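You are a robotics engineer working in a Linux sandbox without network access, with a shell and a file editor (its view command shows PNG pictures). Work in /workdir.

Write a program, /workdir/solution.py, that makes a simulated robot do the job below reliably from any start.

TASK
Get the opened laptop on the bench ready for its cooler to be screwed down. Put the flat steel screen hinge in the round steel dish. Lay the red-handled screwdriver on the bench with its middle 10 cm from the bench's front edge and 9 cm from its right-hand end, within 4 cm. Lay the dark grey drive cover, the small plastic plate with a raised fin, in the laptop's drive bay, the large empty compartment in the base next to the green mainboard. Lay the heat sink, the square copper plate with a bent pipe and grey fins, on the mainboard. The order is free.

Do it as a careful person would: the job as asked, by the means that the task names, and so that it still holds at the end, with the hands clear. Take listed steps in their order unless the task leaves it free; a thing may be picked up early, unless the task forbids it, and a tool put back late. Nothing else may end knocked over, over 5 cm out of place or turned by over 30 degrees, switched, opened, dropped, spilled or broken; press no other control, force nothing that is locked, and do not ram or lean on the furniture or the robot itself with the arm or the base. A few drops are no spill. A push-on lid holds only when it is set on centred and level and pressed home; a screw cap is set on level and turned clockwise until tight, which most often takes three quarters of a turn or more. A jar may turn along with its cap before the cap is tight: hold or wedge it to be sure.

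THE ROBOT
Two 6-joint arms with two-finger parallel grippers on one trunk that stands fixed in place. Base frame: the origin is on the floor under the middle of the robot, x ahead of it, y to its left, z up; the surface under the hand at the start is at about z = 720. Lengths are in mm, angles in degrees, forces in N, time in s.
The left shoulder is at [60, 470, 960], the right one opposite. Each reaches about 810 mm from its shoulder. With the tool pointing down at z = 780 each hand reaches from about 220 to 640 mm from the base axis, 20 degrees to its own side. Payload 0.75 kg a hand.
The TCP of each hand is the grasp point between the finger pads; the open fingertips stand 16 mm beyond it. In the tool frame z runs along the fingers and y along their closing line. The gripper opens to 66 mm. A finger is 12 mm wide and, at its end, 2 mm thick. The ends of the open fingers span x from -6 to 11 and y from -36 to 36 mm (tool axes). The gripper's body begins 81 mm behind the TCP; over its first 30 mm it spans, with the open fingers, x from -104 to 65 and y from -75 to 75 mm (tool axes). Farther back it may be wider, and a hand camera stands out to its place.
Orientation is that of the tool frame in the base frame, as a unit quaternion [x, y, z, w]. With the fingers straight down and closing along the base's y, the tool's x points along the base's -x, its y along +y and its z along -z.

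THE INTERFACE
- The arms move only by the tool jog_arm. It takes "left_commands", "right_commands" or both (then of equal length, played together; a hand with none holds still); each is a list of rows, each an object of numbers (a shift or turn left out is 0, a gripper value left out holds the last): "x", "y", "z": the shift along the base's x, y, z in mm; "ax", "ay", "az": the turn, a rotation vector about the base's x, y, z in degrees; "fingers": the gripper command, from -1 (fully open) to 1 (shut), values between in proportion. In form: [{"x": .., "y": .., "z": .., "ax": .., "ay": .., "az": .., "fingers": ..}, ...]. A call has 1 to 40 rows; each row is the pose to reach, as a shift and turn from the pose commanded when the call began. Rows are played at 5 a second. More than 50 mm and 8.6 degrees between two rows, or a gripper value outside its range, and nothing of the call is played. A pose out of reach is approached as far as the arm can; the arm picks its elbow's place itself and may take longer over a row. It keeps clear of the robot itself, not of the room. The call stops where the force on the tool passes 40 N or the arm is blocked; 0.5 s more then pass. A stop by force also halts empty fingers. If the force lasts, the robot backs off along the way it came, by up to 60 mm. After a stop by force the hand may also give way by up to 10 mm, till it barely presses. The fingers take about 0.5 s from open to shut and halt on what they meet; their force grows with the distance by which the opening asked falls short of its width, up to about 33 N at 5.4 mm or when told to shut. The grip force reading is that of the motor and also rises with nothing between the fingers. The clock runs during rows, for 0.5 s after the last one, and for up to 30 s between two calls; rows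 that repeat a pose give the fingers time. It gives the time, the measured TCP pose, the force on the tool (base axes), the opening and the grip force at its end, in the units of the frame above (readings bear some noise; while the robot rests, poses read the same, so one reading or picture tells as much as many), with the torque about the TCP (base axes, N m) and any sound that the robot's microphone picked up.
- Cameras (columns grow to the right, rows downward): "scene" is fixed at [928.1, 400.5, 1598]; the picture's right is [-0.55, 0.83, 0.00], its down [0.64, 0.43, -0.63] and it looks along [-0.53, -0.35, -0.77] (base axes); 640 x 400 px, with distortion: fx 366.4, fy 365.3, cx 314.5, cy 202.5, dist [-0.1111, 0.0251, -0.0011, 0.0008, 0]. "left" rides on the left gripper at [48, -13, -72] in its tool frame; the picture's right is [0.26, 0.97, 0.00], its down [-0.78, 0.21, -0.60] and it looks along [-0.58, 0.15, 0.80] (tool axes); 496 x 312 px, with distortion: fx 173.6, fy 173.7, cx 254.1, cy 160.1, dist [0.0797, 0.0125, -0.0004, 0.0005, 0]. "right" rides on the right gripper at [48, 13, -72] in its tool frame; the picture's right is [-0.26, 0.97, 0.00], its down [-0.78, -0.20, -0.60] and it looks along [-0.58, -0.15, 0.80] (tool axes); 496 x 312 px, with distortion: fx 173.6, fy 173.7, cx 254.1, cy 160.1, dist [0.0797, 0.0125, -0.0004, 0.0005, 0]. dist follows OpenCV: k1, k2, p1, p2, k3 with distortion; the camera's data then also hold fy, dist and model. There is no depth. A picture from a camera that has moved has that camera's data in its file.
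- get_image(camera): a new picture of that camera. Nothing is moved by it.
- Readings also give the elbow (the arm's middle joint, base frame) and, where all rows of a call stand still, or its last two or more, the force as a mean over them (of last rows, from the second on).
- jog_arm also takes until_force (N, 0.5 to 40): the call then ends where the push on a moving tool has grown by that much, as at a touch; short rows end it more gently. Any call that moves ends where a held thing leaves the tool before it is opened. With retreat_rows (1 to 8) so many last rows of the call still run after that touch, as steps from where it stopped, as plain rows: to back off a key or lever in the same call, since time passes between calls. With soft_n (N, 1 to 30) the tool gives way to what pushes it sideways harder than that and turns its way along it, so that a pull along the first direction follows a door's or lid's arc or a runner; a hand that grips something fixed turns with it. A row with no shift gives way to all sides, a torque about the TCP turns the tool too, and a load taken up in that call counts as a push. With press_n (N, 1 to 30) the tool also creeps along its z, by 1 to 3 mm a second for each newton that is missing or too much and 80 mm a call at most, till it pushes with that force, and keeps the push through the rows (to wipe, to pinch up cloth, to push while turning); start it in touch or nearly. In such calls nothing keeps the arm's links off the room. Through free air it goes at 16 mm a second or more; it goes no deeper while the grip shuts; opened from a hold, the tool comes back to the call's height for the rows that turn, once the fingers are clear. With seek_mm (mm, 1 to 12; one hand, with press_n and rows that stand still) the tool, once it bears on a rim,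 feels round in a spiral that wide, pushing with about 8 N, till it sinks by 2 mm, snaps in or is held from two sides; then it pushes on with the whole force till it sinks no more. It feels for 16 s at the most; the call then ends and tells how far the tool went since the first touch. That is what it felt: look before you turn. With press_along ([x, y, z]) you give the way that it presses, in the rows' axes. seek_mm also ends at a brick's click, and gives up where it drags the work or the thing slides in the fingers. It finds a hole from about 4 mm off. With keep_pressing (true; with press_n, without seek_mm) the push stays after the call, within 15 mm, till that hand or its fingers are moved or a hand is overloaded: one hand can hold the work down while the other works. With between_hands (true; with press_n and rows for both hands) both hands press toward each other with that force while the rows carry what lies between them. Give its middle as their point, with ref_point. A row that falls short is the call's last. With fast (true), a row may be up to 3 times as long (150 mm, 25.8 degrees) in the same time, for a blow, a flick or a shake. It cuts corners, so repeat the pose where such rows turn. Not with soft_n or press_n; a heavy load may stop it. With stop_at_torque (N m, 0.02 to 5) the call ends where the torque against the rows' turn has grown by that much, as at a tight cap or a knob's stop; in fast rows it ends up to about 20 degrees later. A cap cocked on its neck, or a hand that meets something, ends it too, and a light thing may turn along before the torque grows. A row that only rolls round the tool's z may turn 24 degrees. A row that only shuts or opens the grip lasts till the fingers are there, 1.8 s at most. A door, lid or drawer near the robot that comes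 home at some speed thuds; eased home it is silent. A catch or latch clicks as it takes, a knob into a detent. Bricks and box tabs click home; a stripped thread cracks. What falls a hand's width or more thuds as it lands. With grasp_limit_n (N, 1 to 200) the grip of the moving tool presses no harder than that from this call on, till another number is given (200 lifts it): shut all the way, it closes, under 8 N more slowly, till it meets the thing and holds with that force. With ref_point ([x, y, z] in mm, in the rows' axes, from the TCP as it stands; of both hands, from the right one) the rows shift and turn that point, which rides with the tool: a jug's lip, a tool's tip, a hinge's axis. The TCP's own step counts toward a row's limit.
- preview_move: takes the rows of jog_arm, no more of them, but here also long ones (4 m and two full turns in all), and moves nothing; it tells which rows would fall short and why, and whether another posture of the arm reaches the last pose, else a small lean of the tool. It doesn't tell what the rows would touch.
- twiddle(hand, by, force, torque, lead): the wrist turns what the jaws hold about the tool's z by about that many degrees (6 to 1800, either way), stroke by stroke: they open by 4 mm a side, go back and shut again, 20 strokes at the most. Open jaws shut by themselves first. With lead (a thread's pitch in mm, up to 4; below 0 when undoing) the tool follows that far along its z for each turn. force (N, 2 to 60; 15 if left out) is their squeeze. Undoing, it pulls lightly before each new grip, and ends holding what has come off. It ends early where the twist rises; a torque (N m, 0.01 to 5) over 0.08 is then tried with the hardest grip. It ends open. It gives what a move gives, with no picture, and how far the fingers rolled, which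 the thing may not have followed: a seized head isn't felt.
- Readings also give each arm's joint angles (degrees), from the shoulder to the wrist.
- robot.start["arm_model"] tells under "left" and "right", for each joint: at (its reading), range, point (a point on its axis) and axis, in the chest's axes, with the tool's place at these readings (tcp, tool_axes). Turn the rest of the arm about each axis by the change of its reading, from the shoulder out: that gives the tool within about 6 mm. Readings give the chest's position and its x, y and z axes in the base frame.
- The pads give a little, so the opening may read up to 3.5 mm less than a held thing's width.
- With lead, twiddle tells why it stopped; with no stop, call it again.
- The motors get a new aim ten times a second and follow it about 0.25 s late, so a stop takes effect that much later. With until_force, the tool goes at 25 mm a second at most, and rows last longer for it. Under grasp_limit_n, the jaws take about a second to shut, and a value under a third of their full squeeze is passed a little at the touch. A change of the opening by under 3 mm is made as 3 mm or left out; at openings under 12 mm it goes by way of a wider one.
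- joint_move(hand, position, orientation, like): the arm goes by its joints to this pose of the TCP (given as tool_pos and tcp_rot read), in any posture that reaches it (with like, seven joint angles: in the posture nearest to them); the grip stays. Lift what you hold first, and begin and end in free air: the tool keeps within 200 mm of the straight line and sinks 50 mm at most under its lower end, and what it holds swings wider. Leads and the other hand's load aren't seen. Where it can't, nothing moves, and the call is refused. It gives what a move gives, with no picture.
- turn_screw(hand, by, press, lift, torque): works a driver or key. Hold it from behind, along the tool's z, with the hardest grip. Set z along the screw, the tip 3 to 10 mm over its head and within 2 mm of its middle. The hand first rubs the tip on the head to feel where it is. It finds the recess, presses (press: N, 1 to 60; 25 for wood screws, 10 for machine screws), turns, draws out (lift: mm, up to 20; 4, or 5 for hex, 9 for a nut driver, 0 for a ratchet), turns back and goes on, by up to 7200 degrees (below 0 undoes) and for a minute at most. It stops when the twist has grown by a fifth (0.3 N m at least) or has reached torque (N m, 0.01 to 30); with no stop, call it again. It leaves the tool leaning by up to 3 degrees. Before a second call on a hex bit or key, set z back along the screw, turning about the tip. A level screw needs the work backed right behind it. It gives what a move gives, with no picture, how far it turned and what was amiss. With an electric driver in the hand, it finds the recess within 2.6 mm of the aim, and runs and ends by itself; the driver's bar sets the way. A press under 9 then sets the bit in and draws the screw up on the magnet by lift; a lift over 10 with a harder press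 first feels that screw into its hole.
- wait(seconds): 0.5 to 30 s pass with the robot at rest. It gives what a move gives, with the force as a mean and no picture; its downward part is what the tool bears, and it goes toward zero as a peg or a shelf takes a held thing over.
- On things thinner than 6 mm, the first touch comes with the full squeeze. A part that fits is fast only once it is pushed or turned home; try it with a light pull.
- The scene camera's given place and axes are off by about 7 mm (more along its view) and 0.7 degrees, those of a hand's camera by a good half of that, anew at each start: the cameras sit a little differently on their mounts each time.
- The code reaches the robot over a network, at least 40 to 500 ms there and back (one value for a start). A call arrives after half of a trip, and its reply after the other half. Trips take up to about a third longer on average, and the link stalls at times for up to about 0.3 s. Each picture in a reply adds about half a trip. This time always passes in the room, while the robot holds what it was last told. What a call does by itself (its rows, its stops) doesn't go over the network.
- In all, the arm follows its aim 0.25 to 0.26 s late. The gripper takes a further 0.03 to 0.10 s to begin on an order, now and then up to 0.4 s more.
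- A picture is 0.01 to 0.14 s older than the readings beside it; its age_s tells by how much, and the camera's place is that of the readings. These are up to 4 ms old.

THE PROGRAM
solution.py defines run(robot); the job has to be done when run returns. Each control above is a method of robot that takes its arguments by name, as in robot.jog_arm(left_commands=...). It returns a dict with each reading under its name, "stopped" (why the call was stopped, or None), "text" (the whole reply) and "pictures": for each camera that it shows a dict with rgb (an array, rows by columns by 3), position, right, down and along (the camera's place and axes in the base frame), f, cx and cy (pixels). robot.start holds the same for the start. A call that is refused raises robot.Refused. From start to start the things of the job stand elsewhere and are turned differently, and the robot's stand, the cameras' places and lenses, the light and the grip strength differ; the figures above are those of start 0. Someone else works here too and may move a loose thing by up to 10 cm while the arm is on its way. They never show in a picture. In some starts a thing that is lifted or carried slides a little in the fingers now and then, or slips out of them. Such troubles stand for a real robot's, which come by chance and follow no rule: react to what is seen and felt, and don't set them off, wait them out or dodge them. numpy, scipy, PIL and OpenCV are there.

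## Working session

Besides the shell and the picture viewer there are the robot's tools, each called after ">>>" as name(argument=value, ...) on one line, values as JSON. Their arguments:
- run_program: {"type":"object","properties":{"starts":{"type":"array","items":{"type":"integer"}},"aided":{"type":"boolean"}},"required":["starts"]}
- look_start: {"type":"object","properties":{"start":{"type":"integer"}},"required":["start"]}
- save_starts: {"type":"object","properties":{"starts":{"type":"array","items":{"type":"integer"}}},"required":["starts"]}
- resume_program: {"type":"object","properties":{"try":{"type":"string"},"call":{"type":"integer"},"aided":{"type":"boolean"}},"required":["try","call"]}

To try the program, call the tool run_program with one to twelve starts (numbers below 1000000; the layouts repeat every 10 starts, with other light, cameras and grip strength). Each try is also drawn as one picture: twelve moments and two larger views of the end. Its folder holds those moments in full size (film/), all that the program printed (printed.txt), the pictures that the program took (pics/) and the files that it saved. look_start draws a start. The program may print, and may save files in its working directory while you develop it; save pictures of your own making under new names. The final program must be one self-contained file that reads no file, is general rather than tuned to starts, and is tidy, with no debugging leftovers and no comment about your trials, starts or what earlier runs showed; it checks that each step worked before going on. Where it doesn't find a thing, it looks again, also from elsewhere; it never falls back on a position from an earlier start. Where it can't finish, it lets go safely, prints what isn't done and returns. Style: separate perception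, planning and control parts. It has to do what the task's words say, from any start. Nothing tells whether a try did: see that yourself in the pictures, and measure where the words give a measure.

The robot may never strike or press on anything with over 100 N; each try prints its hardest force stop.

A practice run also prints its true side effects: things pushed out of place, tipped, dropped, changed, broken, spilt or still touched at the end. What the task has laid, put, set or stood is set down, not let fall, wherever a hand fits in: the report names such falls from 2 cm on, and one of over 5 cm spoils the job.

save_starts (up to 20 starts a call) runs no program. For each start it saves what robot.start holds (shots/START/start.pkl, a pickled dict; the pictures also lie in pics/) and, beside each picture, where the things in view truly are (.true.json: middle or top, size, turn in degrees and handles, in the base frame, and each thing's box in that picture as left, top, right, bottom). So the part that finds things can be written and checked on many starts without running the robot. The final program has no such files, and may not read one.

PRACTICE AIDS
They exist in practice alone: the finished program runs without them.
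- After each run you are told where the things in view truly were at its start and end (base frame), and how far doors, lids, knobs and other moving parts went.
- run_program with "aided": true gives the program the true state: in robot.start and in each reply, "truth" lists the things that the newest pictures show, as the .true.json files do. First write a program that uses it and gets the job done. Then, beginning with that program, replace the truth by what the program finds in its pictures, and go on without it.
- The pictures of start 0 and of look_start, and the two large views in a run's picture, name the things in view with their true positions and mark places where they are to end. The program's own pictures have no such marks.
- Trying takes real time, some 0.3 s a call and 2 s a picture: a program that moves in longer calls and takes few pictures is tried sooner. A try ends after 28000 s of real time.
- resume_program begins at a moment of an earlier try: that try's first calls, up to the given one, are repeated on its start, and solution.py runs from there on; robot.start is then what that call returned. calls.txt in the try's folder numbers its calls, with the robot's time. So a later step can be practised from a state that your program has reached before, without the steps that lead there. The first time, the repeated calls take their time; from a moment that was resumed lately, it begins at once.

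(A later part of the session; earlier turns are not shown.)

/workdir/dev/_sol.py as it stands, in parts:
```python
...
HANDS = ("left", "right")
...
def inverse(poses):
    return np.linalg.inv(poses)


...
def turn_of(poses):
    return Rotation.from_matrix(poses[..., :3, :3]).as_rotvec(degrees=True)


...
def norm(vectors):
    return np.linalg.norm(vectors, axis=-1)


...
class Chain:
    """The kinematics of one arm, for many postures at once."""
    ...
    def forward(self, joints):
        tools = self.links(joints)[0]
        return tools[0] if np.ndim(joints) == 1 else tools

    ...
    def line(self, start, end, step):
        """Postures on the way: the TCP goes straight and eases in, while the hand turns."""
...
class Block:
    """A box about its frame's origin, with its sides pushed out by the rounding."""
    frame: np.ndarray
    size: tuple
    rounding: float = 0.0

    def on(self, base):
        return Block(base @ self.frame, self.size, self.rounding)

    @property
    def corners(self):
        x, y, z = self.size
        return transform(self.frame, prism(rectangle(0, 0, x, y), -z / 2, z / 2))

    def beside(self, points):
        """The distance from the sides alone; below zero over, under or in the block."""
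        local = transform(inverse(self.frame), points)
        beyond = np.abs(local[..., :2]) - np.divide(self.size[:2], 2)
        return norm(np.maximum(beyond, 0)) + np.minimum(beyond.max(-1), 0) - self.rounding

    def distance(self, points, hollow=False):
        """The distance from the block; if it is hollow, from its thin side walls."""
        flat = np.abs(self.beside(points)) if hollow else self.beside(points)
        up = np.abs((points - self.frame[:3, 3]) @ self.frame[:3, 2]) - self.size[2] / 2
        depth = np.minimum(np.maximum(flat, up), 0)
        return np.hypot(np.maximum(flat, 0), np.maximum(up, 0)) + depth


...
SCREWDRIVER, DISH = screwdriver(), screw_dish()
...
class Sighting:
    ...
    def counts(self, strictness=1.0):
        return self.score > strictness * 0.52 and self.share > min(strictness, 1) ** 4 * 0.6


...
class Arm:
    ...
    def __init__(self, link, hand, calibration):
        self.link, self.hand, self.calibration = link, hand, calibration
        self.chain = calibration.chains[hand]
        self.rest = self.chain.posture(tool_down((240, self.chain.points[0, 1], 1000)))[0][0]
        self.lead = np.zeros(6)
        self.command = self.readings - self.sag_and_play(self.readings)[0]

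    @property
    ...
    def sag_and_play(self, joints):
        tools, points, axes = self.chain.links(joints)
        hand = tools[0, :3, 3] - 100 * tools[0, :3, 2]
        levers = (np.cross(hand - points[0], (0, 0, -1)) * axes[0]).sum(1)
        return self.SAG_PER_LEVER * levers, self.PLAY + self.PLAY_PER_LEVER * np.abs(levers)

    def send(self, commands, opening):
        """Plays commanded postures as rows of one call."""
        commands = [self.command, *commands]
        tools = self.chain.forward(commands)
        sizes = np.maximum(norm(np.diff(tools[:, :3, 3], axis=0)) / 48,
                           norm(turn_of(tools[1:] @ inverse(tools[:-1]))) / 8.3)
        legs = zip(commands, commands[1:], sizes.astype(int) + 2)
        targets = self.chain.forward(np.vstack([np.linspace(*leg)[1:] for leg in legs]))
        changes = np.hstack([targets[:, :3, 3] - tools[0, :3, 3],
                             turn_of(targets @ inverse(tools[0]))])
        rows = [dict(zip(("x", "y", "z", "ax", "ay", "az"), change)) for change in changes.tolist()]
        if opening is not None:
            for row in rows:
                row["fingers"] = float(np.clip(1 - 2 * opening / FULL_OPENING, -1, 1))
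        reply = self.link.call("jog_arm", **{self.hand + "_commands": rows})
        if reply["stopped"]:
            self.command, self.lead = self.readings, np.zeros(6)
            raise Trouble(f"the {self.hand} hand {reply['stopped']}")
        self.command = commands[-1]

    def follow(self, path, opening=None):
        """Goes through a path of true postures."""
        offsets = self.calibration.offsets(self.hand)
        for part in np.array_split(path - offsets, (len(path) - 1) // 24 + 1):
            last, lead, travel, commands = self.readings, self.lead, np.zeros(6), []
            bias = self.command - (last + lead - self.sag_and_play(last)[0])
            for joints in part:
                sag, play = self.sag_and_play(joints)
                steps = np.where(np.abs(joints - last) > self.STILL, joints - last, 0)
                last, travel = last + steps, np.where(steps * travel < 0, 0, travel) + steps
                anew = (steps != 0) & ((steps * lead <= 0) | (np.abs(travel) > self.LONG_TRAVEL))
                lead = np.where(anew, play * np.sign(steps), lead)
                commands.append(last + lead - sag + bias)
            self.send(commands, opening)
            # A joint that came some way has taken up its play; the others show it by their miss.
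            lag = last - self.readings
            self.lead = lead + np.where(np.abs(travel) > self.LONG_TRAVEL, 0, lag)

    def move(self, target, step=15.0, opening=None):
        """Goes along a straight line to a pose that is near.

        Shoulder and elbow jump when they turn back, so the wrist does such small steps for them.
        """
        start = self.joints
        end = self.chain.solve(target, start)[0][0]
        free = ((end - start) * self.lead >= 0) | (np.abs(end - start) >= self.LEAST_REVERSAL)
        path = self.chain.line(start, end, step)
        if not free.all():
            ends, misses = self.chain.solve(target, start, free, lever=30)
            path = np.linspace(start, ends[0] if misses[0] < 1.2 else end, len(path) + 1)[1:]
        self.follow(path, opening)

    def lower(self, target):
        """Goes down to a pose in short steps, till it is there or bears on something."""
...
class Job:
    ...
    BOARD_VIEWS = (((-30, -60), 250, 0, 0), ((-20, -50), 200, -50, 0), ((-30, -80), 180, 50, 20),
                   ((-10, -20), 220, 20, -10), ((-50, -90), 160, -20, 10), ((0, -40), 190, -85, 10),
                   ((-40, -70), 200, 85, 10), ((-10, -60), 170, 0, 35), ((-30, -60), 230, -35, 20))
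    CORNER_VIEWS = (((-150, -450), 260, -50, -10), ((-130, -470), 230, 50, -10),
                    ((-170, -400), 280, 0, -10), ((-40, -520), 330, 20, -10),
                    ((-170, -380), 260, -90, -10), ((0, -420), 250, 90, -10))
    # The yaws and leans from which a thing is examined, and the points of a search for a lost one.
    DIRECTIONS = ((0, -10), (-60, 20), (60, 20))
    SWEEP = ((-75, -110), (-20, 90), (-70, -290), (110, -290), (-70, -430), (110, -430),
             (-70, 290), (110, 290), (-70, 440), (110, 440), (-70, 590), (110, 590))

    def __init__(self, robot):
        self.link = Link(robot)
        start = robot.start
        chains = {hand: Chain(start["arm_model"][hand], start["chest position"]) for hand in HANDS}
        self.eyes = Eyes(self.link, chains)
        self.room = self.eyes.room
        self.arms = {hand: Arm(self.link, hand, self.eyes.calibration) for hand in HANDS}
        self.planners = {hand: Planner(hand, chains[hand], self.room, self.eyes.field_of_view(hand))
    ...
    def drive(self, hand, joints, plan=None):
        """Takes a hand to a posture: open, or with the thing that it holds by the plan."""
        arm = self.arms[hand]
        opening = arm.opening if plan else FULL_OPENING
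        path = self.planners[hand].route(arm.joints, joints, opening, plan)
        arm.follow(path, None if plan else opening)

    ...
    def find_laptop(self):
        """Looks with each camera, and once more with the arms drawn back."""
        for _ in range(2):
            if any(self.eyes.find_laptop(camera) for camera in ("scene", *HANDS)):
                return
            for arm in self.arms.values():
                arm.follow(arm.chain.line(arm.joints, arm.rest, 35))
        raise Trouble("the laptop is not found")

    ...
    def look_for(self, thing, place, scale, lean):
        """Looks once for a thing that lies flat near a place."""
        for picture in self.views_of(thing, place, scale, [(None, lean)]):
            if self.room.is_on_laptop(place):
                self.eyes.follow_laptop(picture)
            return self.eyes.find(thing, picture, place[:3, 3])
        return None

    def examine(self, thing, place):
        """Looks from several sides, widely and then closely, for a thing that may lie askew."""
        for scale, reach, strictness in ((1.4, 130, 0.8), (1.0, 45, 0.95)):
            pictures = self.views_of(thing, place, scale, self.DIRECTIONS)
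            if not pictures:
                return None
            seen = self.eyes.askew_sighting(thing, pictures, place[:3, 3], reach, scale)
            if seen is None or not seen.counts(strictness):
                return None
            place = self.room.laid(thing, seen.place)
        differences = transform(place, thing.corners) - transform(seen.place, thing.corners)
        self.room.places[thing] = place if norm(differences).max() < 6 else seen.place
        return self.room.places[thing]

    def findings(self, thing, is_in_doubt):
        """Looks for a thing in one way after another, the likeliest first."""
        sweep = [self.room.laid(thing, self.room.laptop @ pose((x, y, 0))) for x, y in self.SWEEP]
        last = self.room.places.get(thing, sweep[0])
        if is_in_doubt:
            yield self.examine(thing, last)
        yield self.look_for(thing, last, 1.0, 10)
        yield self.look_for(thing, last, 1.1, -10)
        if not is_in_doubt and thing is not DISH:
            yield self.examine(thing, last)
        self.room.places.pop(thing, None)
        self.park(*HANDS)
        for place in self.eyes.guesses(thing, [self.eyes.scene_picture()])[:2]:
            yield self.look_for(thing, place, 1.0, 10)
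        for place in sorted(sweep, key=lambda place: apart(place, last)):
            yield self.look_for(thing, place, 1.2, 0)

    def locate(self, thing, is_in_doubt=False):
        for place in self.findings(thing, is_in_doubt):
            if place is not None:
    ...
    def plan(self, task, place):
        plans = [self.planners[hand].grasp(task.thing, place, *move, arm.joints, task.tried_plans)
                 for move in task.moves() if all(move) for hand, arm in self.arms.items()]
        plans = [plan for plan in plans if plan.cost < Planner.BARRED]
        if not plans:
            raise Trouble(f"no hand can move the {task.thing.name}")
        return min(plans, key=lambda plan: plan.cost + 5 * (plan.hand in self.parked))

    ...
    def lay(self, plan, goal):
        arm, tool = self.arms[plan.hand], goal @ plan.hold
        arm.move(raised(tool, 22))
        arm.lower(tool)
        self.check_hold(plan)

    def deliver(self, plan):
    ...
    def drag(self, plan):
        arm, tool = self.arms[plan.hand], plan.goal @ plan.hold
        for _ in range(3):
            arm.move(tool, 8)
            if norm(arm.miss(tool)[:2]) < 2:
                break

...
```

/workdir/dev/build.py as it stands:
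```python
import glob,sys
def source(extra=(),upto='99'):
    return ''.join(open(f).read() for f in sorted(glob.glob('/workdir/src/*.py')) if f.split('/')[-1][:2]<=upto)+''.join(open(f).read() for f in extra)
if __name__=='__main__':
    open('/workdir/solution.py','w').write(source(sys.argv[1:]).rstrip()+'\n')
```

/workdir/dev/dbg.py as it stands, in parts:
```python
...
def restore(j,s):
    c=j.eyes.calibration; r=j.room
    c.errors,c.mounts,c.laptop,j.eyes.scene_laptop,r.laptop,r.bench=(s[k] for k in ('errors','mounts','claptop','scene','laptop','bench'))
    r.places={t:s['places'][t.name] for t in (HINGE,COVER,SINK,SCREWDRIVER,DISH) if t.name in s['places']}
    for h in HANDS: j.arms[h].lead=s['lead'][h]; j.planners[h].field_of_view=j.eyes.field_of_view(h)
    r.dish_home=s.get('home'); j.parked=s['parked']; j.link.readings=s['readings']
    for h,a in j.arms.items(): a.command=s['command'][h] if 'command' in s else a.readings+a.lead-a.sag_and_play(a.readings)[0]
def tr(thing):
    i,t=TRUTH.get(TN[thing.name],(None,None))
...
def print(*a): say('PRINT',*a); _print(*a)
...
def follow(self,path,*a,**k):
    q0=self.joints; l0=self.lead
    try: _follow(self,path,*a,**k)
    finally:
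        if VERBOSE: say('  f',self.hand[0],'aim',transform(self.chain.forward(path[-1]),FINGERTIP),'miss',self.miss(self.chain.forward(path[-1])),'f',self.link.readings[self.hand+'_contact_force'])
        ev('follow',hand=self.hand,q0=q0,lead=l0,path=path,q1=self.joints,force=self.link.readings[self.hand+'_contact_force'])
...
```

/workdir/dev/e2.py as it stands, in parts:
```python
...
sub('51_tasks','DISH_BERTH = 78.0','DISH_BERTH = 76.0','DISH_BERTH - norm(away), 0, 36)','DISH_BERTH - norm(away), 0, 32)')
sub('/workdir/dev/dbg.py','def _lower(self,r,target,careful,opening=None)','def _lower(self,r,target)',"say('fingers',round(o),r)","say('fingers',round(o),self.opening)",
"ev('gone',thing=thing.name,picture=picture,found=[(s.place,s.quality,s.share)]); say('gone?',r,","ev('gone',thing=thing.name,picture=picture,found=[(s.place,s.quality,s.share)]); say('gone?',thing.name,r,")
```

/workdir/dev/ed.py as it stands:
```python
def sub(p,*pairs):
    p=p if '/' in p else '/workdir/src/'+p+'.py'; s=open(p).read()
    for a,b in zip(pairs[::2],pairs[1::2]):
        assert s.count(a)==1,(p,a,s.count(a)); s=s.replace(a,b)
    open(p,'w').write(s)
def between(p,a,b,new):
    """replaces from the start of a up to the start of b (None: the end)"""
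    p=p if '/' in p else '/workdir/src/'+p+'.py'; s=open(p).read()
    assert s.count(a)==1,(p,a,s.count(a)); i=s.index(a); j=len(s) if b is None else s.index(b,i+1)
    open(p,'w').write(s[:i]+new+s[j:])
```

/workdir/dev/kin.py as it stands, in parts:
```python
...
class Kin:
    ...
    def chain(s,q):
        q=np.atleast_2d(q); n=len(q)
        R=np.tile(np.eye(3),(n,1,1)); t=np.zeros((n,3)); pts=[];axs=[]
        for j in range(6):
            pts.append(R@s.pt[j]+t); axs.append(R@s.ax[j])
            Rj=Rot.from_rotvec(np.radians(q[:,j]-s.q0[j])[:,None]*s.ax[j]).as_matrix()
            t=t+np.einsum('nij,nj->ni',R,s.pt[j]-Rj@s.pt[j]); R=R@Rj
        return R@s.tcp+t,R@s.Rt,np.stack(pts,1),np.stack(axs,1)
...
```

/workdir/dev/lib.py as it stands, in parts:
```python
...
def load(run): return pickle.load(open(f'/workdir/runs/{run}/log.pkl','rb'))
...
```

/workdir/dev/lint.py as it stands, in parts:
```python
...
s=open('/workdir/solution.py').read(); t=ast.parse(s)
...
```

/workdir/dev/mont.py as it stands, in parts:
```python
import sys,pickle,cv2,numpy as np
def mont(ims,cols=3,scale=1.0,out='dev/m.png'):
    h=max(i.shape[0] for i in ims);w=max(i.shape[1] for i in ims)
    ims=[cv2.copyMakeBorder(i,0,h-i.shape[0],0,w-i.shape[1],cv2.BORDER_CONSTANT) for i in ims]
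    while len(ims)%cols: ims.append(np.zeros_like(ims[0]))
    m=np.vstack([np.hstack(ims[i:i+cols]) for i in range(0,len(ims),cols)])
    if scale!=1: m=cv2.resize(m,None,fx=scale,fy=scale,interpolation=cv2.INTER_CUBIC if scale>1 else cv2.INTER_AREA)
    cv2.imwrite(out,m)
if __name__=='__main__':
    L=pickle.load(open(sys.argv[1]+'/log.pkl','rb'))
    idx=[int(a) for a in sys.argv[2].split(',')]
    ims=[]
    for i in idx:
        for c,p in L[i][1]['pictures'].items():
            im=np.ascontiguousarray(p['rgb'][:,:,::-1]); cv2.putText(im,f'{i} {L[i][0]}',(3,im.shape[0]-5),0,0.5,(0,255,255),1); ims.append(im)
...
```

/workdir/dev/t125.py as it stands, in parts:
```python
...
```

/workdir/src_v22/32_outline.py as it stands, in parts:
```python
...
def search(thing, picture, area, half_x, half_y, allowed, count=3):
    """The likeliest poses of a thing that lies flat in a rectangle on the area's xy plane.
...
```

```bash
cd /workdir/dev; python3 - <<'E'
from ed import *
sub('60_arm','''        self.command = self.readings - self.sag_and_play(self.readings)[0]
''','',
'''    @property
    def tool(self):
        return self.chain.forward(self.joints)
''','''    @property
    def command(self):
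        """The commanded posture that keeps the arm where it is."""
        return self.readings + self.lead - self.sag_and_play(self.readings)[0]

    @property
    def tool(self):
        return self.chain.forward(self.joints)
''',
'''            self.command, self.lead = self.readings, np.zeros(6)
''','''            self.lead = np.zeros(6)
''',
'''        self.command = commands[-1]
''','',
'''            bias = self.command - (last + lead - self.sag_and_play(last)[0])
''','',
'commands.append(last + lead - sag + bias)','commands.append(last + lead - sag)',
'''    def move(self, target''','''    def fly(self, path, opening=None):
        """Goes a long way through free air, where no joint can lead by more than its play."""
        self.follow(path, opening)
        play = self.sag_and_play(self.readings)[1]
        self.lead = self.lead.clip(-play, play)

    def move(self, target''')
sub('70_job','arm.follow(path, None if plan else opening)','arm.fly(path, None if plan else opening)',
'arm.follow(arm.chain.line(arm.joints, arm.rest, 35))','arm.fly(arm.chain.line(arm.joints, arm.rest, 35))',
'''            arm.lower(tool)
            self.drag(plan)
''','''            arm.lower(tool)
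            arm.move(plan.goal @ plan.hold, 8)
''',
'''    SWEEP = ((-75, -110), (-20, 90), (-70, -290), (110, -290), (-70, -430), (110, -430),
             (-70, 290), (110, 290), (-70, 440), (110, 440), (-70, 590), (110, 590))
''','''    SWEEP = ((-75, -110), (-20, 90), (-70, -290), (110, -290), (-70, -430), (110, -430),
             (-70, 290), (110, 290), (-70, 440), (110, 440))
''',
'''    def examine(self, thing, place):''','''    def examine(self, thing, place, strictness=0.95):''',
'''        for scale, reach, strictness in ((1.4, 130, 0.8), (1.0, 45, 0.95)):''','''        for scale, reach, ease in ((1.4, 130, 0.15), (1.0, 45, 0)):''',
'not seen.counts(strictness):','not seen.counts(strictness - ease):',
'''            yield self.look_for(thing, place, 1.2, 0)
''','''            yield self.look_for(thing, place, 1.2, 0)
        if thing is not DISH:
            yield self.examine(thing, last, 0.85)
''')
sub('/workdir/dev/dbg.py','''    for h,a in j.arms.items(): a.command=s['command'][h] if 'command' in s else a.readings+a.lead-a.sag_and_play(a.readings)[0]
''','')
E
python3 build.py; python3 lint.py; python3 build.py dbg.py
```

```text
unused ['_', '__init__', 'brighter']
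long match_maps 41
2229 lines
[(2199, 'print(f"{task.thing.name}: {trouble}")'), (2222, 'print(trouble)'), (2224, 'print(f"Not done: {undone}." if undone else "All four things are at their places.")')]
```

>>> run_program(starts=[270,271,272,273,274,275,276,277,278,279], aided=true)

```text
start 270: the program ran to its end; ended at 442 s after 199 calls; force stops 0; side effects: none; picture: runs/047_start270/film.png
truly, at the start (base frame, mm): steel screen hinge middle [365.0, -55.0, 739.0], turned -90.0 degrees; screw dish middle [385.0, -327.0, 741.0], turned 144.0 degrees; red screwdriver middle [584.0, -197.0, 729.0], turned -157.0 degrees; repair bench top [638.0, 383.0, 720.0], turned -90.0 degrees; grey drive cover middle [571.0, 440.0, 733.0], turned -121.0 degrees; laptop drive bay top [433.0, 168.0, 723.0], turned -90.0 degrees; copper heat sink middle [409.0, 367.0, 725.0], turned -66.0 degrees; green mainboard middle [424.0, 18.0, 734.0], turned -90.0 degrees; opened laptop middle [451.0, 70.0, 731.0], turned -90.0 degrees; silver fan rotor middle [532.0, 13.0, 743.0], turned to 0.0 degrees (shut 0.0, open 360.0); silver blower fan middle [538.0, 13.0, 742.0], turned -76.0 degrees; laptop screen lid middle [641.0, 69.0, 835.0], turned to 124.0 degrees (shut 0.0, open 124.0)
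truly, at the end (base frame, mm): steel screen hinge middle [399.0, -292.0, 737.0], turned -149.0 degrees; screw dish middle [400.0, -290.0, 741.0], turned 144.0 degrees; red screwdriver middle [370.0, -361.0, 728.0], turned -31.0 degrees; repair bench top [638.0, 383.0, 720.0], turned -90.0 degrees; grey drive cover middle [437.0, 165.0, 735.0], turned -89.0 degrees; laptop drive bay top [433.0, 168.0, 723.0], turned -90.0 degrees; copper heat sink middle [425.0, 2.0, 742.0], turned 48.0 degrees; green mainboard middle [424.0, 18.0, 734.0], turned -90.0 degrees
truly, parts that move: silver fan rotor turns from 0 (shut) to 360 (open) degrees: 0 at the start, 0 to 0 on the way, 0 at the end; laptop screen lid turns from 0 (shut) to 124 (open) degrees: 124 at the start, 124 to 124.4 on the way, 124.4 at the end; mainboard start button slides from 0 (shut) to 1 (open) mm: -0 at the start, -0 to -0 on the way, -0 at the end; grey fan rotor turns from 0 (shut) to 360 (open) degrees: 0 at the start, 0 to 0 on the way, 0 at the end
All four things are at their places.
calls 200 pics 61 cpu 80

start 271: the program ran to its end; ended at 413 s after 230 calls; force stops 0; side effects: none; picture: runs/047_start271/film.png
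truly, at the start (base frame, mm): steel screen hinge middle [365.0, -55.0, 739.0], turned -90.0 degrees; screw dish middle [383.0, -329.0, 741.0], turned -164.0 degrees; red screwdriver middle [558.0, -172.0, 729.0], turned -38.0 degrees; repair bench top [638.0, 383.0, 720.0], turned -90.0 degrees; grey drive cover middle [567.0, 423.0, 733.0], turned -107.0 degrees; laptop drive bay top [433.0, 168.0, 723.0], turned -90.0 degrees; copper heat sink middle [407.0, 355.0, 725.0], turned 102.0 degrees; green mainboard middle [424.0, 18.0, 734.0], turned -90.0 degrees; opened laptop middle [451.0, 70.0, 731.0], turned -90.0 degrees; laptop screen lid middle [641.0, 69.0, 835.0], turned to 124.0 degrees (shut 0.0, open 124.0); silver fan rotor middle [532.0, 13.0, 743.0], turned to 0.0 degrees (shut 0.0, open 360.0); silver blower fan middle [538.0, 13.0, 742.0], turned -76.0 degrees; white antenna wire middle [694.0, 254.0, 721.0]; white ribbon cable middle [632.0, -381.0, 721.0], its own corners [[598.0, -367.0, 720.0], [659.0, -405.0, 720.0], [666.0, -395.0, 720.0], [605.0, -357.0, 720.0]], 100% lying open
truly, at the end (base frame, mm): steel screen hinge middle [403.0, -292.0, 737.0], turned -119.0 degrees; screw dish middle [400.0, -295.0, 741.0], turned -164.0 degrees; red screwdriver middle [369.0, -368.0, 728.0], turned -14.0 degrees; repair bench top [638.0, 383.0, 720.0], turned -90.0 degrees; grey drive cover middle [437.0, 165.0, 735.0], turned -90.0 degrees; laptop drive bay top [433.0, 168.0, 723.0], turned -90.0 degrees; copper heat sink middle [427.0, 3.0, 742.0], turned 47.0 degrees; green mainboard middle [424.0, 18.0, 734.0], turned -90.0 degrees
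truly, parts that move: laptop screen lid turns from 0 (shut) to 124 (open) degrees: 124 at the start, 124 to 124.3 on the way, 124.3 at the end; silver fan rotor turns from 0 (shut) to 360 (open) degrees: 0 at the start, 0 to 0 on the way, 0 at the end; mainboard start button slides from 0 (shut) to 1 (open) mm: -0 at the start, -0 to -0 on the way, -0 at the end; grey fan rotor turns from 0 (shut) to 360 (open) degrees: 0 at the start, 0 to 0 on the way, 0 at the end
All four things are at their places.
calls 231 pics 69 cpu 86

start 272: the program ran to its end; ended at 316 s after 164 calls; force stops 0; side effects: none; picture: runs/047_start272/film.png
truly, at the start (base frame, mm): steel screen hinge middle [315.0, -55.0, 739.0], turned -90.0 degrees; screw dish middle [290.0, -262.0, 741.0], turned 14.0 degrees; red screwdriver middle [585.0, -194.0, 729.0], turned -67.0 degrees; repair bench top [588.0, 383.0, 720.0], turned -90.0 degrees; grey drive cover middle [475.0, 379.0, 733.0], turned 175.0 degrees; laptop drive bay top [383.0, 168.0, 723.0], turned -90.0 degrees; copper heat sink middle [319.0, 482.0, 725.0], turned 45.0 degrees; green mainboard middle [374.0, 18.0, 734.0], turned -90.0 degrees; silver fan rotor middle [482.0, 13.0, 743.0], turned to 0.0 degrees (shut 0.0, open 360.0); silver blower fan middle [488.0, 13.0, 742.0], turned -76.0 degrees; laptop screen lid middle [591.0, 69.0, 835.0], turned to 124.0 degrees (shut 0.0, open 124.0); opened laptop middle [401.0, 70.0, 731.0], turned -90.0 degrees; white ribbon cable middle [582.0, -381.0, 721.0], its own corners [[548.0, -367.0, 720.0], [609.0, -405.0, 720.0], [616.0, -395.0, 720.0], [555.0, -357.0, 720.0]], 100% lying open
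truly, at the end (base frame, mm): steel screen hinge middle [291.0, -262.0, 737.0], turned -120.0 degrees; screw dish middle [290.0, -262.0, 741.0], turned 14.0 degrees; red screwdriver middle [327.0, -363.0, 728.0], turned -1.0 degrees; repair bench top [588.0, 383.0, 720.0], turned -90.0 degrees; grey drive cover middle [372.0, 172.0, 735.0], turned 90.0 degrees; laptop drive bay top [383.0, 168.0, 723.0], turned -90.0 degrees; copper heat sink middle [378.0, 2.0, 742.0], turned 47.0 degrees; green mainboard middle [374.0, 18.0, 734.0], turned -90.0 degrees; white ribbon cable middle [582.0, -381.0, 721.0], its own corners [[548.0, -367.0, 720.0], [609.0, -405.0, 720.0], [616.0, -395.0, 720.0], [555.0, -357.0, 720.0]], 100% lying open
truly, parts that move: silver fan rotor turns from 0 (shut) to 360 (open) degrees: 0 at the start, 0 to 0 on the way, 0 at the end; laptop screen lid turns from 0 (shut) to 124 (open) degrees: 124 at the start, 124 to 124 on the way, 124 at the end; mainboard start button slides from 0 (shut) to 1 (open) mm: -0 at the start, -0 to -0 on the way, -0 at the end; grey fan rotor turns from 0 (shut) to 360 (open) degrees: 0 at the start, 0 to 0 on the way, 0 at the end
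All four things are at their places.
calls 165 pics 55 cpu 76

start 273: the program ran to its end; ended at 370 s after 167 calls; force stops 0; side effects: none; picture: runs/047_start273/film.png
truly, at the start (base frame, mm): steel screen hinge middle [415.0, -55.0, 739.0], turned -90.0 degrees; screw dish middle [464.0, -213.0, 741.0], turned -158.0 degrees; red screwdriver middle [646.0, -194.0, 729.0], turned -173.0 degrees; repair bench top [688.0, 383.0, 720.0], turned -90.0 degrees; grey drive cover middle [609.0, 319.0, 733.0], turned 52.0 degrees; laptop drive bay top [483.0, 168.0, 723.0], turned -90.0 degrees; copper heat sink middle [438.0, 363.0, 725.0], turned -87.0 degrees; green mainboard middle [474.0, 18.0, 734.0], turned -90.0 degrees; opened laptop middle [501.0, 70.0, 731.0], turned -90.0 degrees; silver fan rotor middle [582.0, 13.0, 743.0], turned to 0.0 degrees (shut 0.0, open 360.0); silver blower fan middle [588.0, 13.0, 742.0], turned -76.0 degrees; laptop screen lid middle [691.0, 69.0, 835.0], turned to 124.0 degrees (shut 0.0, open 124.0)
truly, at the end (base frame, mm): steel screen hinge middle [468.0, -214.0, 737.0], turned -120.0 degrees; screw dish middle [464.0, -213.0, 741.0], turned -158.0 degrees; red screwdriver middle [425.0, -349.0, 728.0], turned -58.0 degrees; repair bench top [688.0, 383.0, 720.0], turned -90.0 degrees; grey drive cover middle [472.0, 173.0, 735.0], turned 90.0 degrees; laptop drive bay top [483.0, 168.0, 723.0], turned -90.0 degrees; copper heat sink middle [478.0, 5.0, 742.0], turned 46.0 degrees; green mainboard middle [474.0, 18.0, 734.0], turned -90.0 degrees
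truly, parts that move: silver fan rotor turns from 0 (shut) to 360 (open) degrees: 0 at the start, 0 to 0 on the way, 0 at the end; laptop screen lid turns from 0 (shut) to 124 (open) degrees: 124 at the start, 124 to 124 on the way, 124 at the end; grey fan rotor turns from 0 (shut) to 360 (open) degrees: 0 at the start, 0 to 0 on the way, 0 at the end; mainboard start button slides from 0 (shut) to 1 (open) mm: -0 at the start, -0 to -0 on the way, -0 at the end
All four things are at their places.
calls 168 pics 55 cpu 83

start 274: the program ran to its end; ended at 336 s after 164 calls; force stops 0; side effects: none; picture: runs/047_start274/film.png
truly, at the start (base frame, mm): steel screen hinge middle [365.0, -55.0, 739.0], turned -90.0 degrees; screw dish middle [381.0, -199.0, 741.0], turned -94.0 degrees; red screwdriver middle [577.0, -259.0, 729.0], turned 95.0 degrees; repair bench top [638.0, 383.0, 720.0], turned -90.0 degrees; grey drive cover middle [559.0, 309.0, 733.0], turned -88.0 degrees; laptop drive bay top [433.0, 168.0, 723.0], turned -90.0 degrees; copper heat sink middle [383.0, 446.0, 725.0], turned 2.0 degrees; green mainboard middle [424.0, 18.0, 734.0], turned -90.0 degrees; silver fan rotor middle [532.0, 13.0, 743.0], turned to 0.0 degrees (shut 0.0, open 360.0); silver blower fan middle [538.0, 13.0, 742.0], turned -76.0 degrees; opened laptop middle [451.0, 70.0, 731.0], turned -90.0 degrees; laptop screen lid middle [641.0, 69.0, 835.0], turned to 124.0 degrees (shut 0.0, open 124.0); white ribbon cable middle [632.0, -381.0, 721.0], its own corners [[598.0, -367.0, 720.0], [659.0, -405.0, 720.0], [666.0, -395.0, 720.0], [605.0, -357.0, 720.0]], 100% lying open; white antenna wire middle [694.0, 254.0, 721.0]
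truly, at the end (base frame, mm): steel screen hinge middle [382.0, -200.0, 737.0], turned -120.0 degrees; screw dish middle [381.0, -199.0, 741.0], turned -94.0 degrees; red screwdriver middle [372.0, -354.0, 728.0], turned 144.0 degrees; grey drive cover middle [445.0, 164.0, 735.0], turned -90.0 degrees; laptop drive bay top [433.0, 168.0, 723.0], turned -90.0 degrees; copper heat sink middle [428.0, 5.0, 742.0], turned 47.0 degrees; green mainboard middle [424.0, 18.0, 734.0], turned -90.0 degrees
truly, parts that move: silver fan rotor turns from 0 (shut) to 360 (open) degrees: 0 at the start, 0 to 0 on the way, 0 at the end; laptop screen lid turns from 0 (shut) to 124 (open) degrees: 124 at the start, 124 to 124 on the way, 124 at the end; mainboard start button slides from 0 (shut) to 1 (open) mm: -0 at the start, -0 to -0 on the way, -0 at the end; grey fan rotor turns from 0 (shut) to 360 (open) degrees: 0 at the start, 0 to 0 on the way, 0 at the end
All four things are at their places.
calls 165 pics 55 cpu 74

start 275: the program ran to its end; ended at 319 s after 165 calls; force stops 0; side effects: none; picture: runs/047_start275/film.png
truly, at the start (base frame, mm): steel screen hinge middle [415.0, -5.0, 739.0], turned -90.0 degrees; screw dish middle [395.0, -149.0, 741.0], turned 9.0 degrees; red screwdriver middle [612.0, -137.0, 729.0], turned -108.0 degrees; repair bench top [688.0, 434.0, 720.0], turned -90.0 degrees; grey drive cover middle [569.0, 501.0, 733.0], turned -176.0 degrees; laptop drive bay top [483.0, 218.0, 723.0], turned -90.0 degrees; copper heat sink middle [434.0, 377.0, 725.0], turned 1.0 degrees; green mainboard middle [474.0, 68.0, 734.0], turned -90.0 degrees; opened laptop middle [501.0, 120.0, 731.0], turned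 -90.0 degrees; silver fan rotor middle [582.0, 63.0, 743.0], turned to 0.0 degrees (shut 0.0, open 360.0); silver blower fan middle [588.0, 63.0, 742.0], turned -76.0 degrees; laptop screen lid middle [691.0, 120.0, 835.0], turned to 124.0 degrees (shut 0.0, open 124.0)
truly, at the end (base frame, mm): steel screen hinge middle [398.0, -153.0, 737.0], turned -120.0 degrees; screw dish middle [395.0, -149.0, 741.0], turned 9.0 degrees; red screwdriver middle [424.0, -300.0, 728.0], turned -44.0 degrees; repair bench top [688.0, 434.0, 720.0], turned -90.0 degrees; grey drive cover middle [477.0, 222.0, 735.0], turned 91.0 degrees; laptop drive bay top [483.0, 218.0, 723.0], turned -90.0 degrees; copper heat sink middle [478.0, 54.0, 742.0], turned 47.0 degrees; green mainboard middle [474.0, 68.0, 734.0], turned -90.0 degrees
truly, parts that move: silver fan rotor turns from 0 (shut) to 360 (open) degrees: 0 at the start, 0 to 0 on the way, 0 at the end; laptop screen lid turns from 0 (shut) to 124 (open) degrees: 124 at the start, 124 to 124 on the way, 124 at the end; mainboard start button slides from 0 (shut) to 1 (open) mm: -0 at the start, -0 to -0 on the way, -0 at the end; grey fan rotor turns from 0 (shut) to 360 (open) degrees: 0 at the start, 0 to 0 on the way, 0 at the end
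All four things are at their places.
calls 166 pics 55 cpu 86

start 276: the program ran to its end; ended at 402 s after 191 calls; force stops 0; side effects: none; picture: runs/047_start276/film.png
truly, at the start (base frame, mm): steel screen hinge middle [415.0, -5.0, 739.0], turned -90.0 degrees; screw dish middle [379.0, -138.0, 741.0], turned 1.0 degrees; red screwdriver middle [625.0, -137.0, 729.0], turned -131.0 degrees; repair bench top [688.0, 434.0, 720.0], turned -90.0 degrees; grey drive cover middle [595.0, 478.0, 733.0], turned 112.0 degrees; laptop drive bay top [483.0, 218.0, 723.0], turned -90.0 degrees; copper heat sink middle [389.0, 477.0, 725.0], turned -77.0 degrees; green mainboard middle [474.0, 68.0, 734.0], turned -90.0 degrees; opened laptop middle [501.0, 120.0, 731.0], turned -90.0 degrees; silver fan rotor middle [582.0, 63.0, 743.0], turned to 0.0 degrees (shut 0.0, open 360.0); silver blower fan middle [588.0, 63.0, 742.0], turned -76.0 degrees; laptop screen lid middle [691.0, 120.0, 835.0], turned to 124.0 degrees (shut 0.0, open 124.0); white antenna wire middle [744.0, 304.0, 721.0]
truly, at the end (base frame, mm): steel screen hinge middle [383.0, -135.0, 737.0], turned -121.0 degrees; screw dish middle [379.0, -138.0, 741.0], turned 1.0 degrees; red screwdriver middle [422.0, -292.0, 728.0], turned -91.0 degrees; repair bench top [688.0, 434.0, 720.0], turned -90.0 degrees; grey drive cover middle [481.0, 222.0, 735.0], turned 89.0 degrees; laptop drive bay top [483.0, 218.0, 723.0], turned -90.0 degrees; copper heat sink middle [479.0, 52.0, 742.0], turned 48.0 degrees; green mainboard middle [474.0, 68.0, 734.0], turned -90.0 degrees
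truly, parts that move: silver fan rotor turns from 0 (shut) to 360 (open) degrees: 0 at the start, 0 to 0 on the way, 0 at the end; laptop screen lid turns from 0 (shut) to 124 (open) degrees: 124 at the start, 124 to 124.2 on the way, 124.2 at the end; mainboard start button slides from 0 (shut) to 1 (open) mm: -0 at the start, -0 to -0 on the way, -0 at the end; grey fan rotor turns from 0 (shut) to 360 (open) degrees: 0 at the start, 0 to 0 on the way, 0 at the end
drive cover: the left hand stopped in row 5 (left hand): the held thing left the tool; the commanded pose is now the measured one
All four things are at their places.
calls 192 pics 63 cpu 86

start 277: the program ran to its end; ended at 381 s after 194 calls; force stops 0; side effects: none; picture: runs/047_start277/film.png
truly, at the start (base frame, mm): steel screen hinge middle [415.0, -55.0, 739.0], turned -90.0 degrees; screw dish middle [451.0, -325.0, 741.0], turned 168.0 degrees; red screwdriver middle [620.0, -251.0, 729.0], turned 64.0 degrees; repair bench top [688.0, 384.0, 720.0], turned -90.0 degrees; grey drive cover middle [616.0, 388.0, 733.0], turned -137.0 degrees; laptop drive bay top [483.0, 168.0, 723.0], turned -90.0 degrees; copper heat sink middle [400.0, 407.0, 725.0], turned -62.0 degrees; green mainboard middle [474.0, 18.0, 734.0], turned -90.0 degrees; opened laptop middle [501.0, 70.0, 731.0], turned -90.0 degrees; silver fan rotor middle [582.0, 13.0, 743.0], turned to 0.0 degrees (shut 0.0, open 360.0); silver blower fan middle [588.0, 13.0, 742.0], turned -76.0 degrees; laptop screen lid middle [691.0, 70.0, 835.0], turned to 124.0 degrees (shut 0.0, open 124.0)
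truly, at the end (base frame, mm): steel screen hinge middle [469.0, -310.0, 737.0], turned -151.0 degrees; screw dish middle [470.0, -307.0, 741.0], turned 164.0 degrees; red screwdriver middle [423.0, -361.0, 728.0], turned 152.0 degrees; repair bench top [688.0, 384.0, 720.0], turned -90.0 degrees; grey drive cover middle [489.0, 164.0, 735.0], turned -91.0 degrees; laptop drive bay top [483.0, 168.0, 723.0], turned -90.0 degrees; copper heat sink middle [477.0, 2.0, 742.0], turned 47.0 degrees; green mainboard middle [474.0, 18.0, 734.0], turned -90.0 degrees
truly, parts that move: silver fan rotor turns from 0 (shut) to 360 (open) degrees: 0 at the start, 0 to 0 on the way, 0 at the end; laptop screen lid turns from 0 (shut) to 124 (open) degrees: 124 at the start, 124 to 124 on the way, 124 at the end; mainboard start button slides from 0 (shut) to 1 (open) mm: -0 at the start, -0 to -0 on the way, -0 at the end
All four things are at their places.
calls 195 pics 61 cpu 81

start 278: the program ran to its end; ended at 309 s after 163 calls; force stops 0; side effects: none; picture: runs/047_start278/film.png
truly, at the start (base frame, mm): steel screen hinge middle [365.0, -5.0, 739.0], turned -90.0 degrees; screw dish middle [377.0, -192.0, 741.0], turned -93.0 degrees; red screwdriver middle [538.0, -124.0, 729.0], turned -38.0 degrees; repair bench top [638.0, 434.0, 720.0], turned -90.0 degrees; grey drive cover middle [469.0, 505.0, 733.0], turned -148.0 degrees; laptop drive bay top [433.0, 218.0, 723.0], turned -90.0 degrees; copper heat sink middle [416.0, 371.0, 725.0], turned -90.0 degrees; green mainboard middle [424.0, 68.0, 734.0], turned -90.0 degrees; opened laptop middle [451.0, 120.0, 731.0], turned -90.0 degrees; laptop screen lid middle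 [641.0, 120.0, 835.0], turned to 124.0 degrees (shut 0.0, open 124.0); silver fan rotor middle [532.0, 63.0, 743.0], turned to 0.0 degrees (shut 0.0, open 360.0); silver blower fan middle [538.0, 63.0, 742.0], turned -76.0 degrees
truly, at the end (base frame, mm): steel screen hinge middle [376.0, -192.0, 737.0], turned -120.0 degrees; screw dish middle [377.0, -192.0, 741.0], turned -93.0 degrees; red screwdriver middle [376.0, -298.0, 728.0], turned -18.0 degrees; repair bench top [638.0, 434.0, 720.0], turned -90.0 degrees; grey drive cover middle [439.0, 215.0, 735.0], turned -91.0 degrees; laptop drive bay top [433.0, 218.0, 723.0], turned -90.0 degrees; copper heat sink middle [427.0, 53.0, 742.0], turned 48.0 degrees; green mainboard middle [424.0, 68.0, 734.0], turned -90.0 degrees
truly, parts that move: laptop screen lid turns from 0 (shut) to 124 (open) degrees: 124 at the start, 124 to 124.2 on the way, 124.2 at the end; silver fan rotor turns from 0 (shut) to 360 (open) degrees: 0 at the start, 0 to 0 on the way, 0 at the end; mainboard start button slides from 0 (shut) to 1 (open) mm: -0 at the start, -0 to -0 on the way, -0 at the end
All four things are at their places.
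calls 164 pics 55 cpu 76

start 279: the program ran to its end; ended at 420 s after 196 calls; force stops 0; side effects: none; picture: runs/047_start279/film.png
truly, at the start (base frame, mm): steel screen hinge middle [365.0, 45.0, 739.0], turned -90.0 degrees; screw dish middle [356.0, -136.0, 741.0], turned -56.0 degrees; red screwdriver middle [591.0, -138.0, 729.0], turned 167.0 degrees; repair bench top [638.0, 484.0, 720.0], turned -90.0 degrees; grey drive cover middle [548.0, 425.0, 733.0], turned -7.0 degrees; laptop drive bay top [433.0, 268.0, 723.0], turned -90.0 degrees; copper heat sink middle [402.0, 551.0, 725.0], turned -86.0 degrees; green mainboard middle [424.0, 118.0, 734.0], turned -90.0 degrees; laptop screen lid middle [641.0, 170.0, 835.0], turned to 124.0 degrees (shut 0.0, open 124.0); opened laptop middle [451.0, 170.0, 731.0], turned -90.0 degrees; silver fan rotor middle [532.0, 113.0, 743.0], turned to 0.0 degrees (shut 0.0, open 360.0); silver blower fan middle [538.0, 113.0, 742.0], turned -76.0 degrees; white antenna wire middle [694.0, 354.0, 721.0]; white ribbon cable middle [632.0, -281.0, 721.0], its own corners [[598.0, -267.0, 720.0], [659.0, -305.0, 720.0], [666.0, -295.0, 720.0], [605.0, -257.0, 720.0]], 100% lying open
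truly, at the end (base frame, mm): steel screen hinge middle [356.0, -140.0, 737.0], turned -120.0 degrees; screw dish middle [356.0, -136.0, 741.0], turned -56.0 degrees; red screwdriver middle [374.0, -246.0, 728.0], turned -16.0 degrees; repair bench top [638.0, 484.0, 720.0], turned -90.0 degrees; grey drive cover middle [437.0, 261.0, 735.0], turned -90.0 degrees; laptop drive bay top [433.0, 268.0, 723.0], turned -90.0 degrees; copper heat sink middle [427.0, 103.0, 742.0], turned 48.0 degrees; green mainboard middle [424.0, 117.0, 734.0], turned -90.0 degrees
truly, parts that move: laptop screen lid turns from 0 (shut) to 124 (open) degrees: 124 at the start, 124 to 124.1 on the way, 124.1 at the end; silver fan rotor turns from 0 (shut) to 360 (open) degrees: 0 at the start, 0 to 0 on the way, 0 at the end; mainboard start button slides from 0 (shut) to 1 (open) mm: -0 at the start, -0 to -0 on the way, -0 at the end
hinge: the fingers missed the hinge
All four things are at their places.
calls 197 pics 64 cpu 109
```

```bash
cd /workdir/dev; python3 t124.py 047 2>&1 | head -7; python3 t125.py 10 047; cat > t126.py <<'E'
from lib import *
import re
for grp in sys.argv[1:]:
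    M=[];O=[]
    for r in sorted(os.listdir('/workdir/runs')):
        if r[:3] not in grp.split(','): continue
        for l in open(f'/workdir/runs/{r}/dbg.txt'):
            m=re.search(r'lowered open \S+ miss \[(.*?)\]',l)
            if m: M.append([float(v) for v in m.group(1).split()])
        L,E=load(r); ch={h:Chain(L[0]['arm_model'][h],L[0]['chest position']) for h in HANDS}
        for e in E:
            if e['kind']=='follow' and not L[e['call']].get('stopped'):
                Ta,Tb,T0=ch[e['hand']].forward([e['path'][-1],e['q1'],e['q0']]); O.append((norm((Ta-T0)[:3,3])>80,norm(turn_of(inverse(Ta)@Tb))))
    M=np.array(M); O=np.array(O); print(grp,len(M),'xy miss at lowered',np.percentile(norm(M[:,:2]),[50,90,99]),'turn miss long',np.percentile(O[O[:,0]==1,1],[50,90,99]),'short',np.percentile(O[O[:,0]==0,1],[50,90,99]))
E
python3 t126.py 047 038,031; grep -B8 -A12 "fingers missed" ../runs/047_start279/dbg.txt | cut -c1-150
```

```text
10 runs
normal 0 20 400 miss [1.8 3.7 6.7 7.7] cart change [0. 0. 0. 0.] lead [0.9 1.2 1.4 1.5] mean bias [0. 0. 0.]
normal 20 80 289 miss [ 3.1  6.4  9.2 11. ] cart change [0. 0. 0. 0.] lead [1.  1.1 1.1 1.5] mean bias [0. 0. 0.]
normal 80 2000 405 miss [ 2.6  5.2  7.5 10.1] cart change [0. 0. 0. 0.] lead [0.9 1.1 1.1 1.2] mean bias [0. 0. 0.]
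after stop 0 20 7 miss [1.7 3.7 3.8 3.8] cart change [0. 0. 0. 0.] lead [1.  1.4 1.6 1.6] mean bias [0. 0. 0.]
after stop 20 80 7 miss [2.1 6.4 7.2 7.2] cart change [0. 0. 0. 0.] lead [1.  1.  1.1 1.1] mean bias [0. 0. 0.]
after stop 80 2000 9 miss [2.3 5.5 7.5 7.8] cart change [0. 0. 0. 0.] lead [1.  1.1 1.1 1.1] mean bias [0. 0. 0.]
047_start271 12 l - move [61. 70. 42.] miss [ -2.   1. -10.] z 879.0 lead [ 0.1  1.1 -0.5 -0.1  0.2  0.2] elbow 59.0 47.0
047_start271 208 l - move [-131. -269.    8.] miss [ 5. -2.  9.] z 799.0 lead [ 0.  -1.   0.3  0.2  0.2 -0.3] elbow 81.0 87.0
047_start271 101 r - move [-27. -41.  -0.] miss [6. 6. 6.] z 768.0 lead [0. 0. 0. 0. 0. 0.] elbow 117.0 126.0
047_start277 77 r - move [-0. -0. 50.] miss [ -2.  -1. -11.] z 790.0 lead [0. 0. 0. 0. 0. 0.] elbow 59.0 60.0
047 90 xy miss at lowered [1.22 2.15 4.19] turn miss long [0.42 0.76 1.25] short [0.41 0.75 1.19]
038,031 179 xy miss at lowered [1.25 2.33 3.99] turn miss long [0.59 1.18 2.14] short [0.43 0.86 1.58]
[79] find hinge [362.7  45.2 735.5] y0 t0 q0.82 s1.00 next q0.46 s0.65  T [365.  45. 739.] y0 t0 z736.0
[81] find dish [ 355.8 -135.4  720. ] y0 t0 q0.71 s0.89   T [ 356. -136.  741.] y-56 t0 z720.0
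[81] plan hinge right w18.3 cost 10.6 lean 16 roll 5 goal [ -94.8 -305.4   14.5] y-30 t0
[83] find hinge [362.6  45.4 735.5] y1 t0 q0.86 s1.00   T [365.  45. 739.] y0 t0 z736.0
[85] gone? hinge False q0.85 s0.86 d1  T [365.  45. 739.] y0 t0 z736.0
[88] lowered open 36.0 miss [ 0.8 -0.3  2.2] f [-7.7, -14.3, 4.2]
[89] fingers 0 0.0
[90] fingers 36 36.0
[91] PRINT hinge: the fingers missed the hinge
[98] askew hinge 130 [365.9  56.6 735.8] y2 t9 q0.80 s1.00 look0  T [368.  56. 739.] y2 t0 z736.0
[104] askew hinge 45 [366.4  56.2 735.3] y3 t3 q0.78 s1.00 look0  T [368.  56. 739.] y2 t0 z736.0
[106] find dish [ 355.4 -137.7  720. ] y0 t0 q0.75 s0.90   T [ 356. -136.  741.] y-56 t0 z720.0
[108] plan hinge right w18.3 cost 16.4 lean -16 roll -5 goal [ -95.3 -307.8   14.5] y-30 t0
[111] find hinge [365.4  56.  735.5] y3 t0 q0.89 s1.00   T [368.  56. 739.] y2 t0 z736.0
[116] lowered open 36.0 miss [-1.4 -0.7  0.2] f [-12.6, -24.2, 4.6]
[117] fingers 0 23.0
[119] tipped? hinge False 0.9s  T [366.  52. 781.] y3 t2 z777.0
[121] gone? dish False q0.91 s0.53 d1  T [ 356. -136.  741.] y-56 t0 z720.0
[128] lowered open 16.8 miss [ 0.  -1.8  1.9] f [-7.4, -14.0, 4.9]
[129] fingers 36 36.0
[132] find hinge [ 355.8 -140.3  734.5] y-30 t0 q0.74 s1.00   T [ 356. -140.  737.] y-30 t0 z734.0
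```

```bash
cd /workdir/dev; python3 build.py; python3 lint.py; cp ../solution.py final_v33.py; rm -rf src_v33; cp -r ../src src_v33; wc -l ../solution.py; head -60 ../solution.py
```

```text
unused ['_', '__init__', 'brighter']
long match_maps 41
2229 lines
[(2199, 'print(f"{task.thing.name}: {trouble}")'), (2222, 'print(trouble)'), (2224, 'print(f"Not done: {undone}." if undone else "All four things are at their places.")')]
2228 ../solution.py
"""Get the opened laptop ready for its cooler.

The hinge goes into the dish, the screwdriver to its place near the bench's corner, the drive
cover into the drive bay and the heat sink onto the mainboard.

Both arms are first calibrated on the mainboard. Each thing is then found by its outline, moved,
and looked at again, until all four are seen at their places.

Parts of this file: geometry, shapes of the things, perception, planning, control, the job.
Lengths are in mm and angles in degrees; a pose is a 4 x 4 matrix in the base frame.
"""
import copy
from contextlib import suppress
from dataclasses import astuple, dataclass, replace
from functools import cache, cached_property
from typing import NamedTuple

import cv2
import numpy as np
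from scipy.optimize import least_squares
from scipy.spatial.transform import Rotation

HANDS = ("left", "right")
BENCH_Z = 720.0
HOVER = 50.0  # how high over its grasp or goal the hand stops to look
FINGER_GAP = 9.0  # the room on each side of a thing between the fingers that go round it


# ======================================================================================
# Geometry
# ======================================================================================

def pose(position=(0, 0, 0), turn=(0, 0, 0)):
    """The pose with this position and rotation vector; rows of them give as many poses."""
    position, turn = np.broadcast_arrays(position, turn)
    result = np.tile(np.eye(4), turn.shape[:-1] + (1, 1))
    result[..., :3, :3] = Rotation.from_rotvec(np.radians(turn)).as_matrix()
    result[..., :3, 3] = position
    return result


def flat_pose(x, y, yaw, z=BENCH_Z):
    return pose((x, y, z), (0, 0, yaw))


def yaw_turns(step):
    """Turns about the upright, all the way round in such steps."""
    return pose(turn=np.outer(np.arange(0, 360, step), (0, 0, 1)))


def shifted(base, shift):
    """The pose moved along the base's axes."""
    return pose(shift) @ base


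def raised(base, height):
    return shifted(base, (0, 0, height))


def levelled(frame, z):
```

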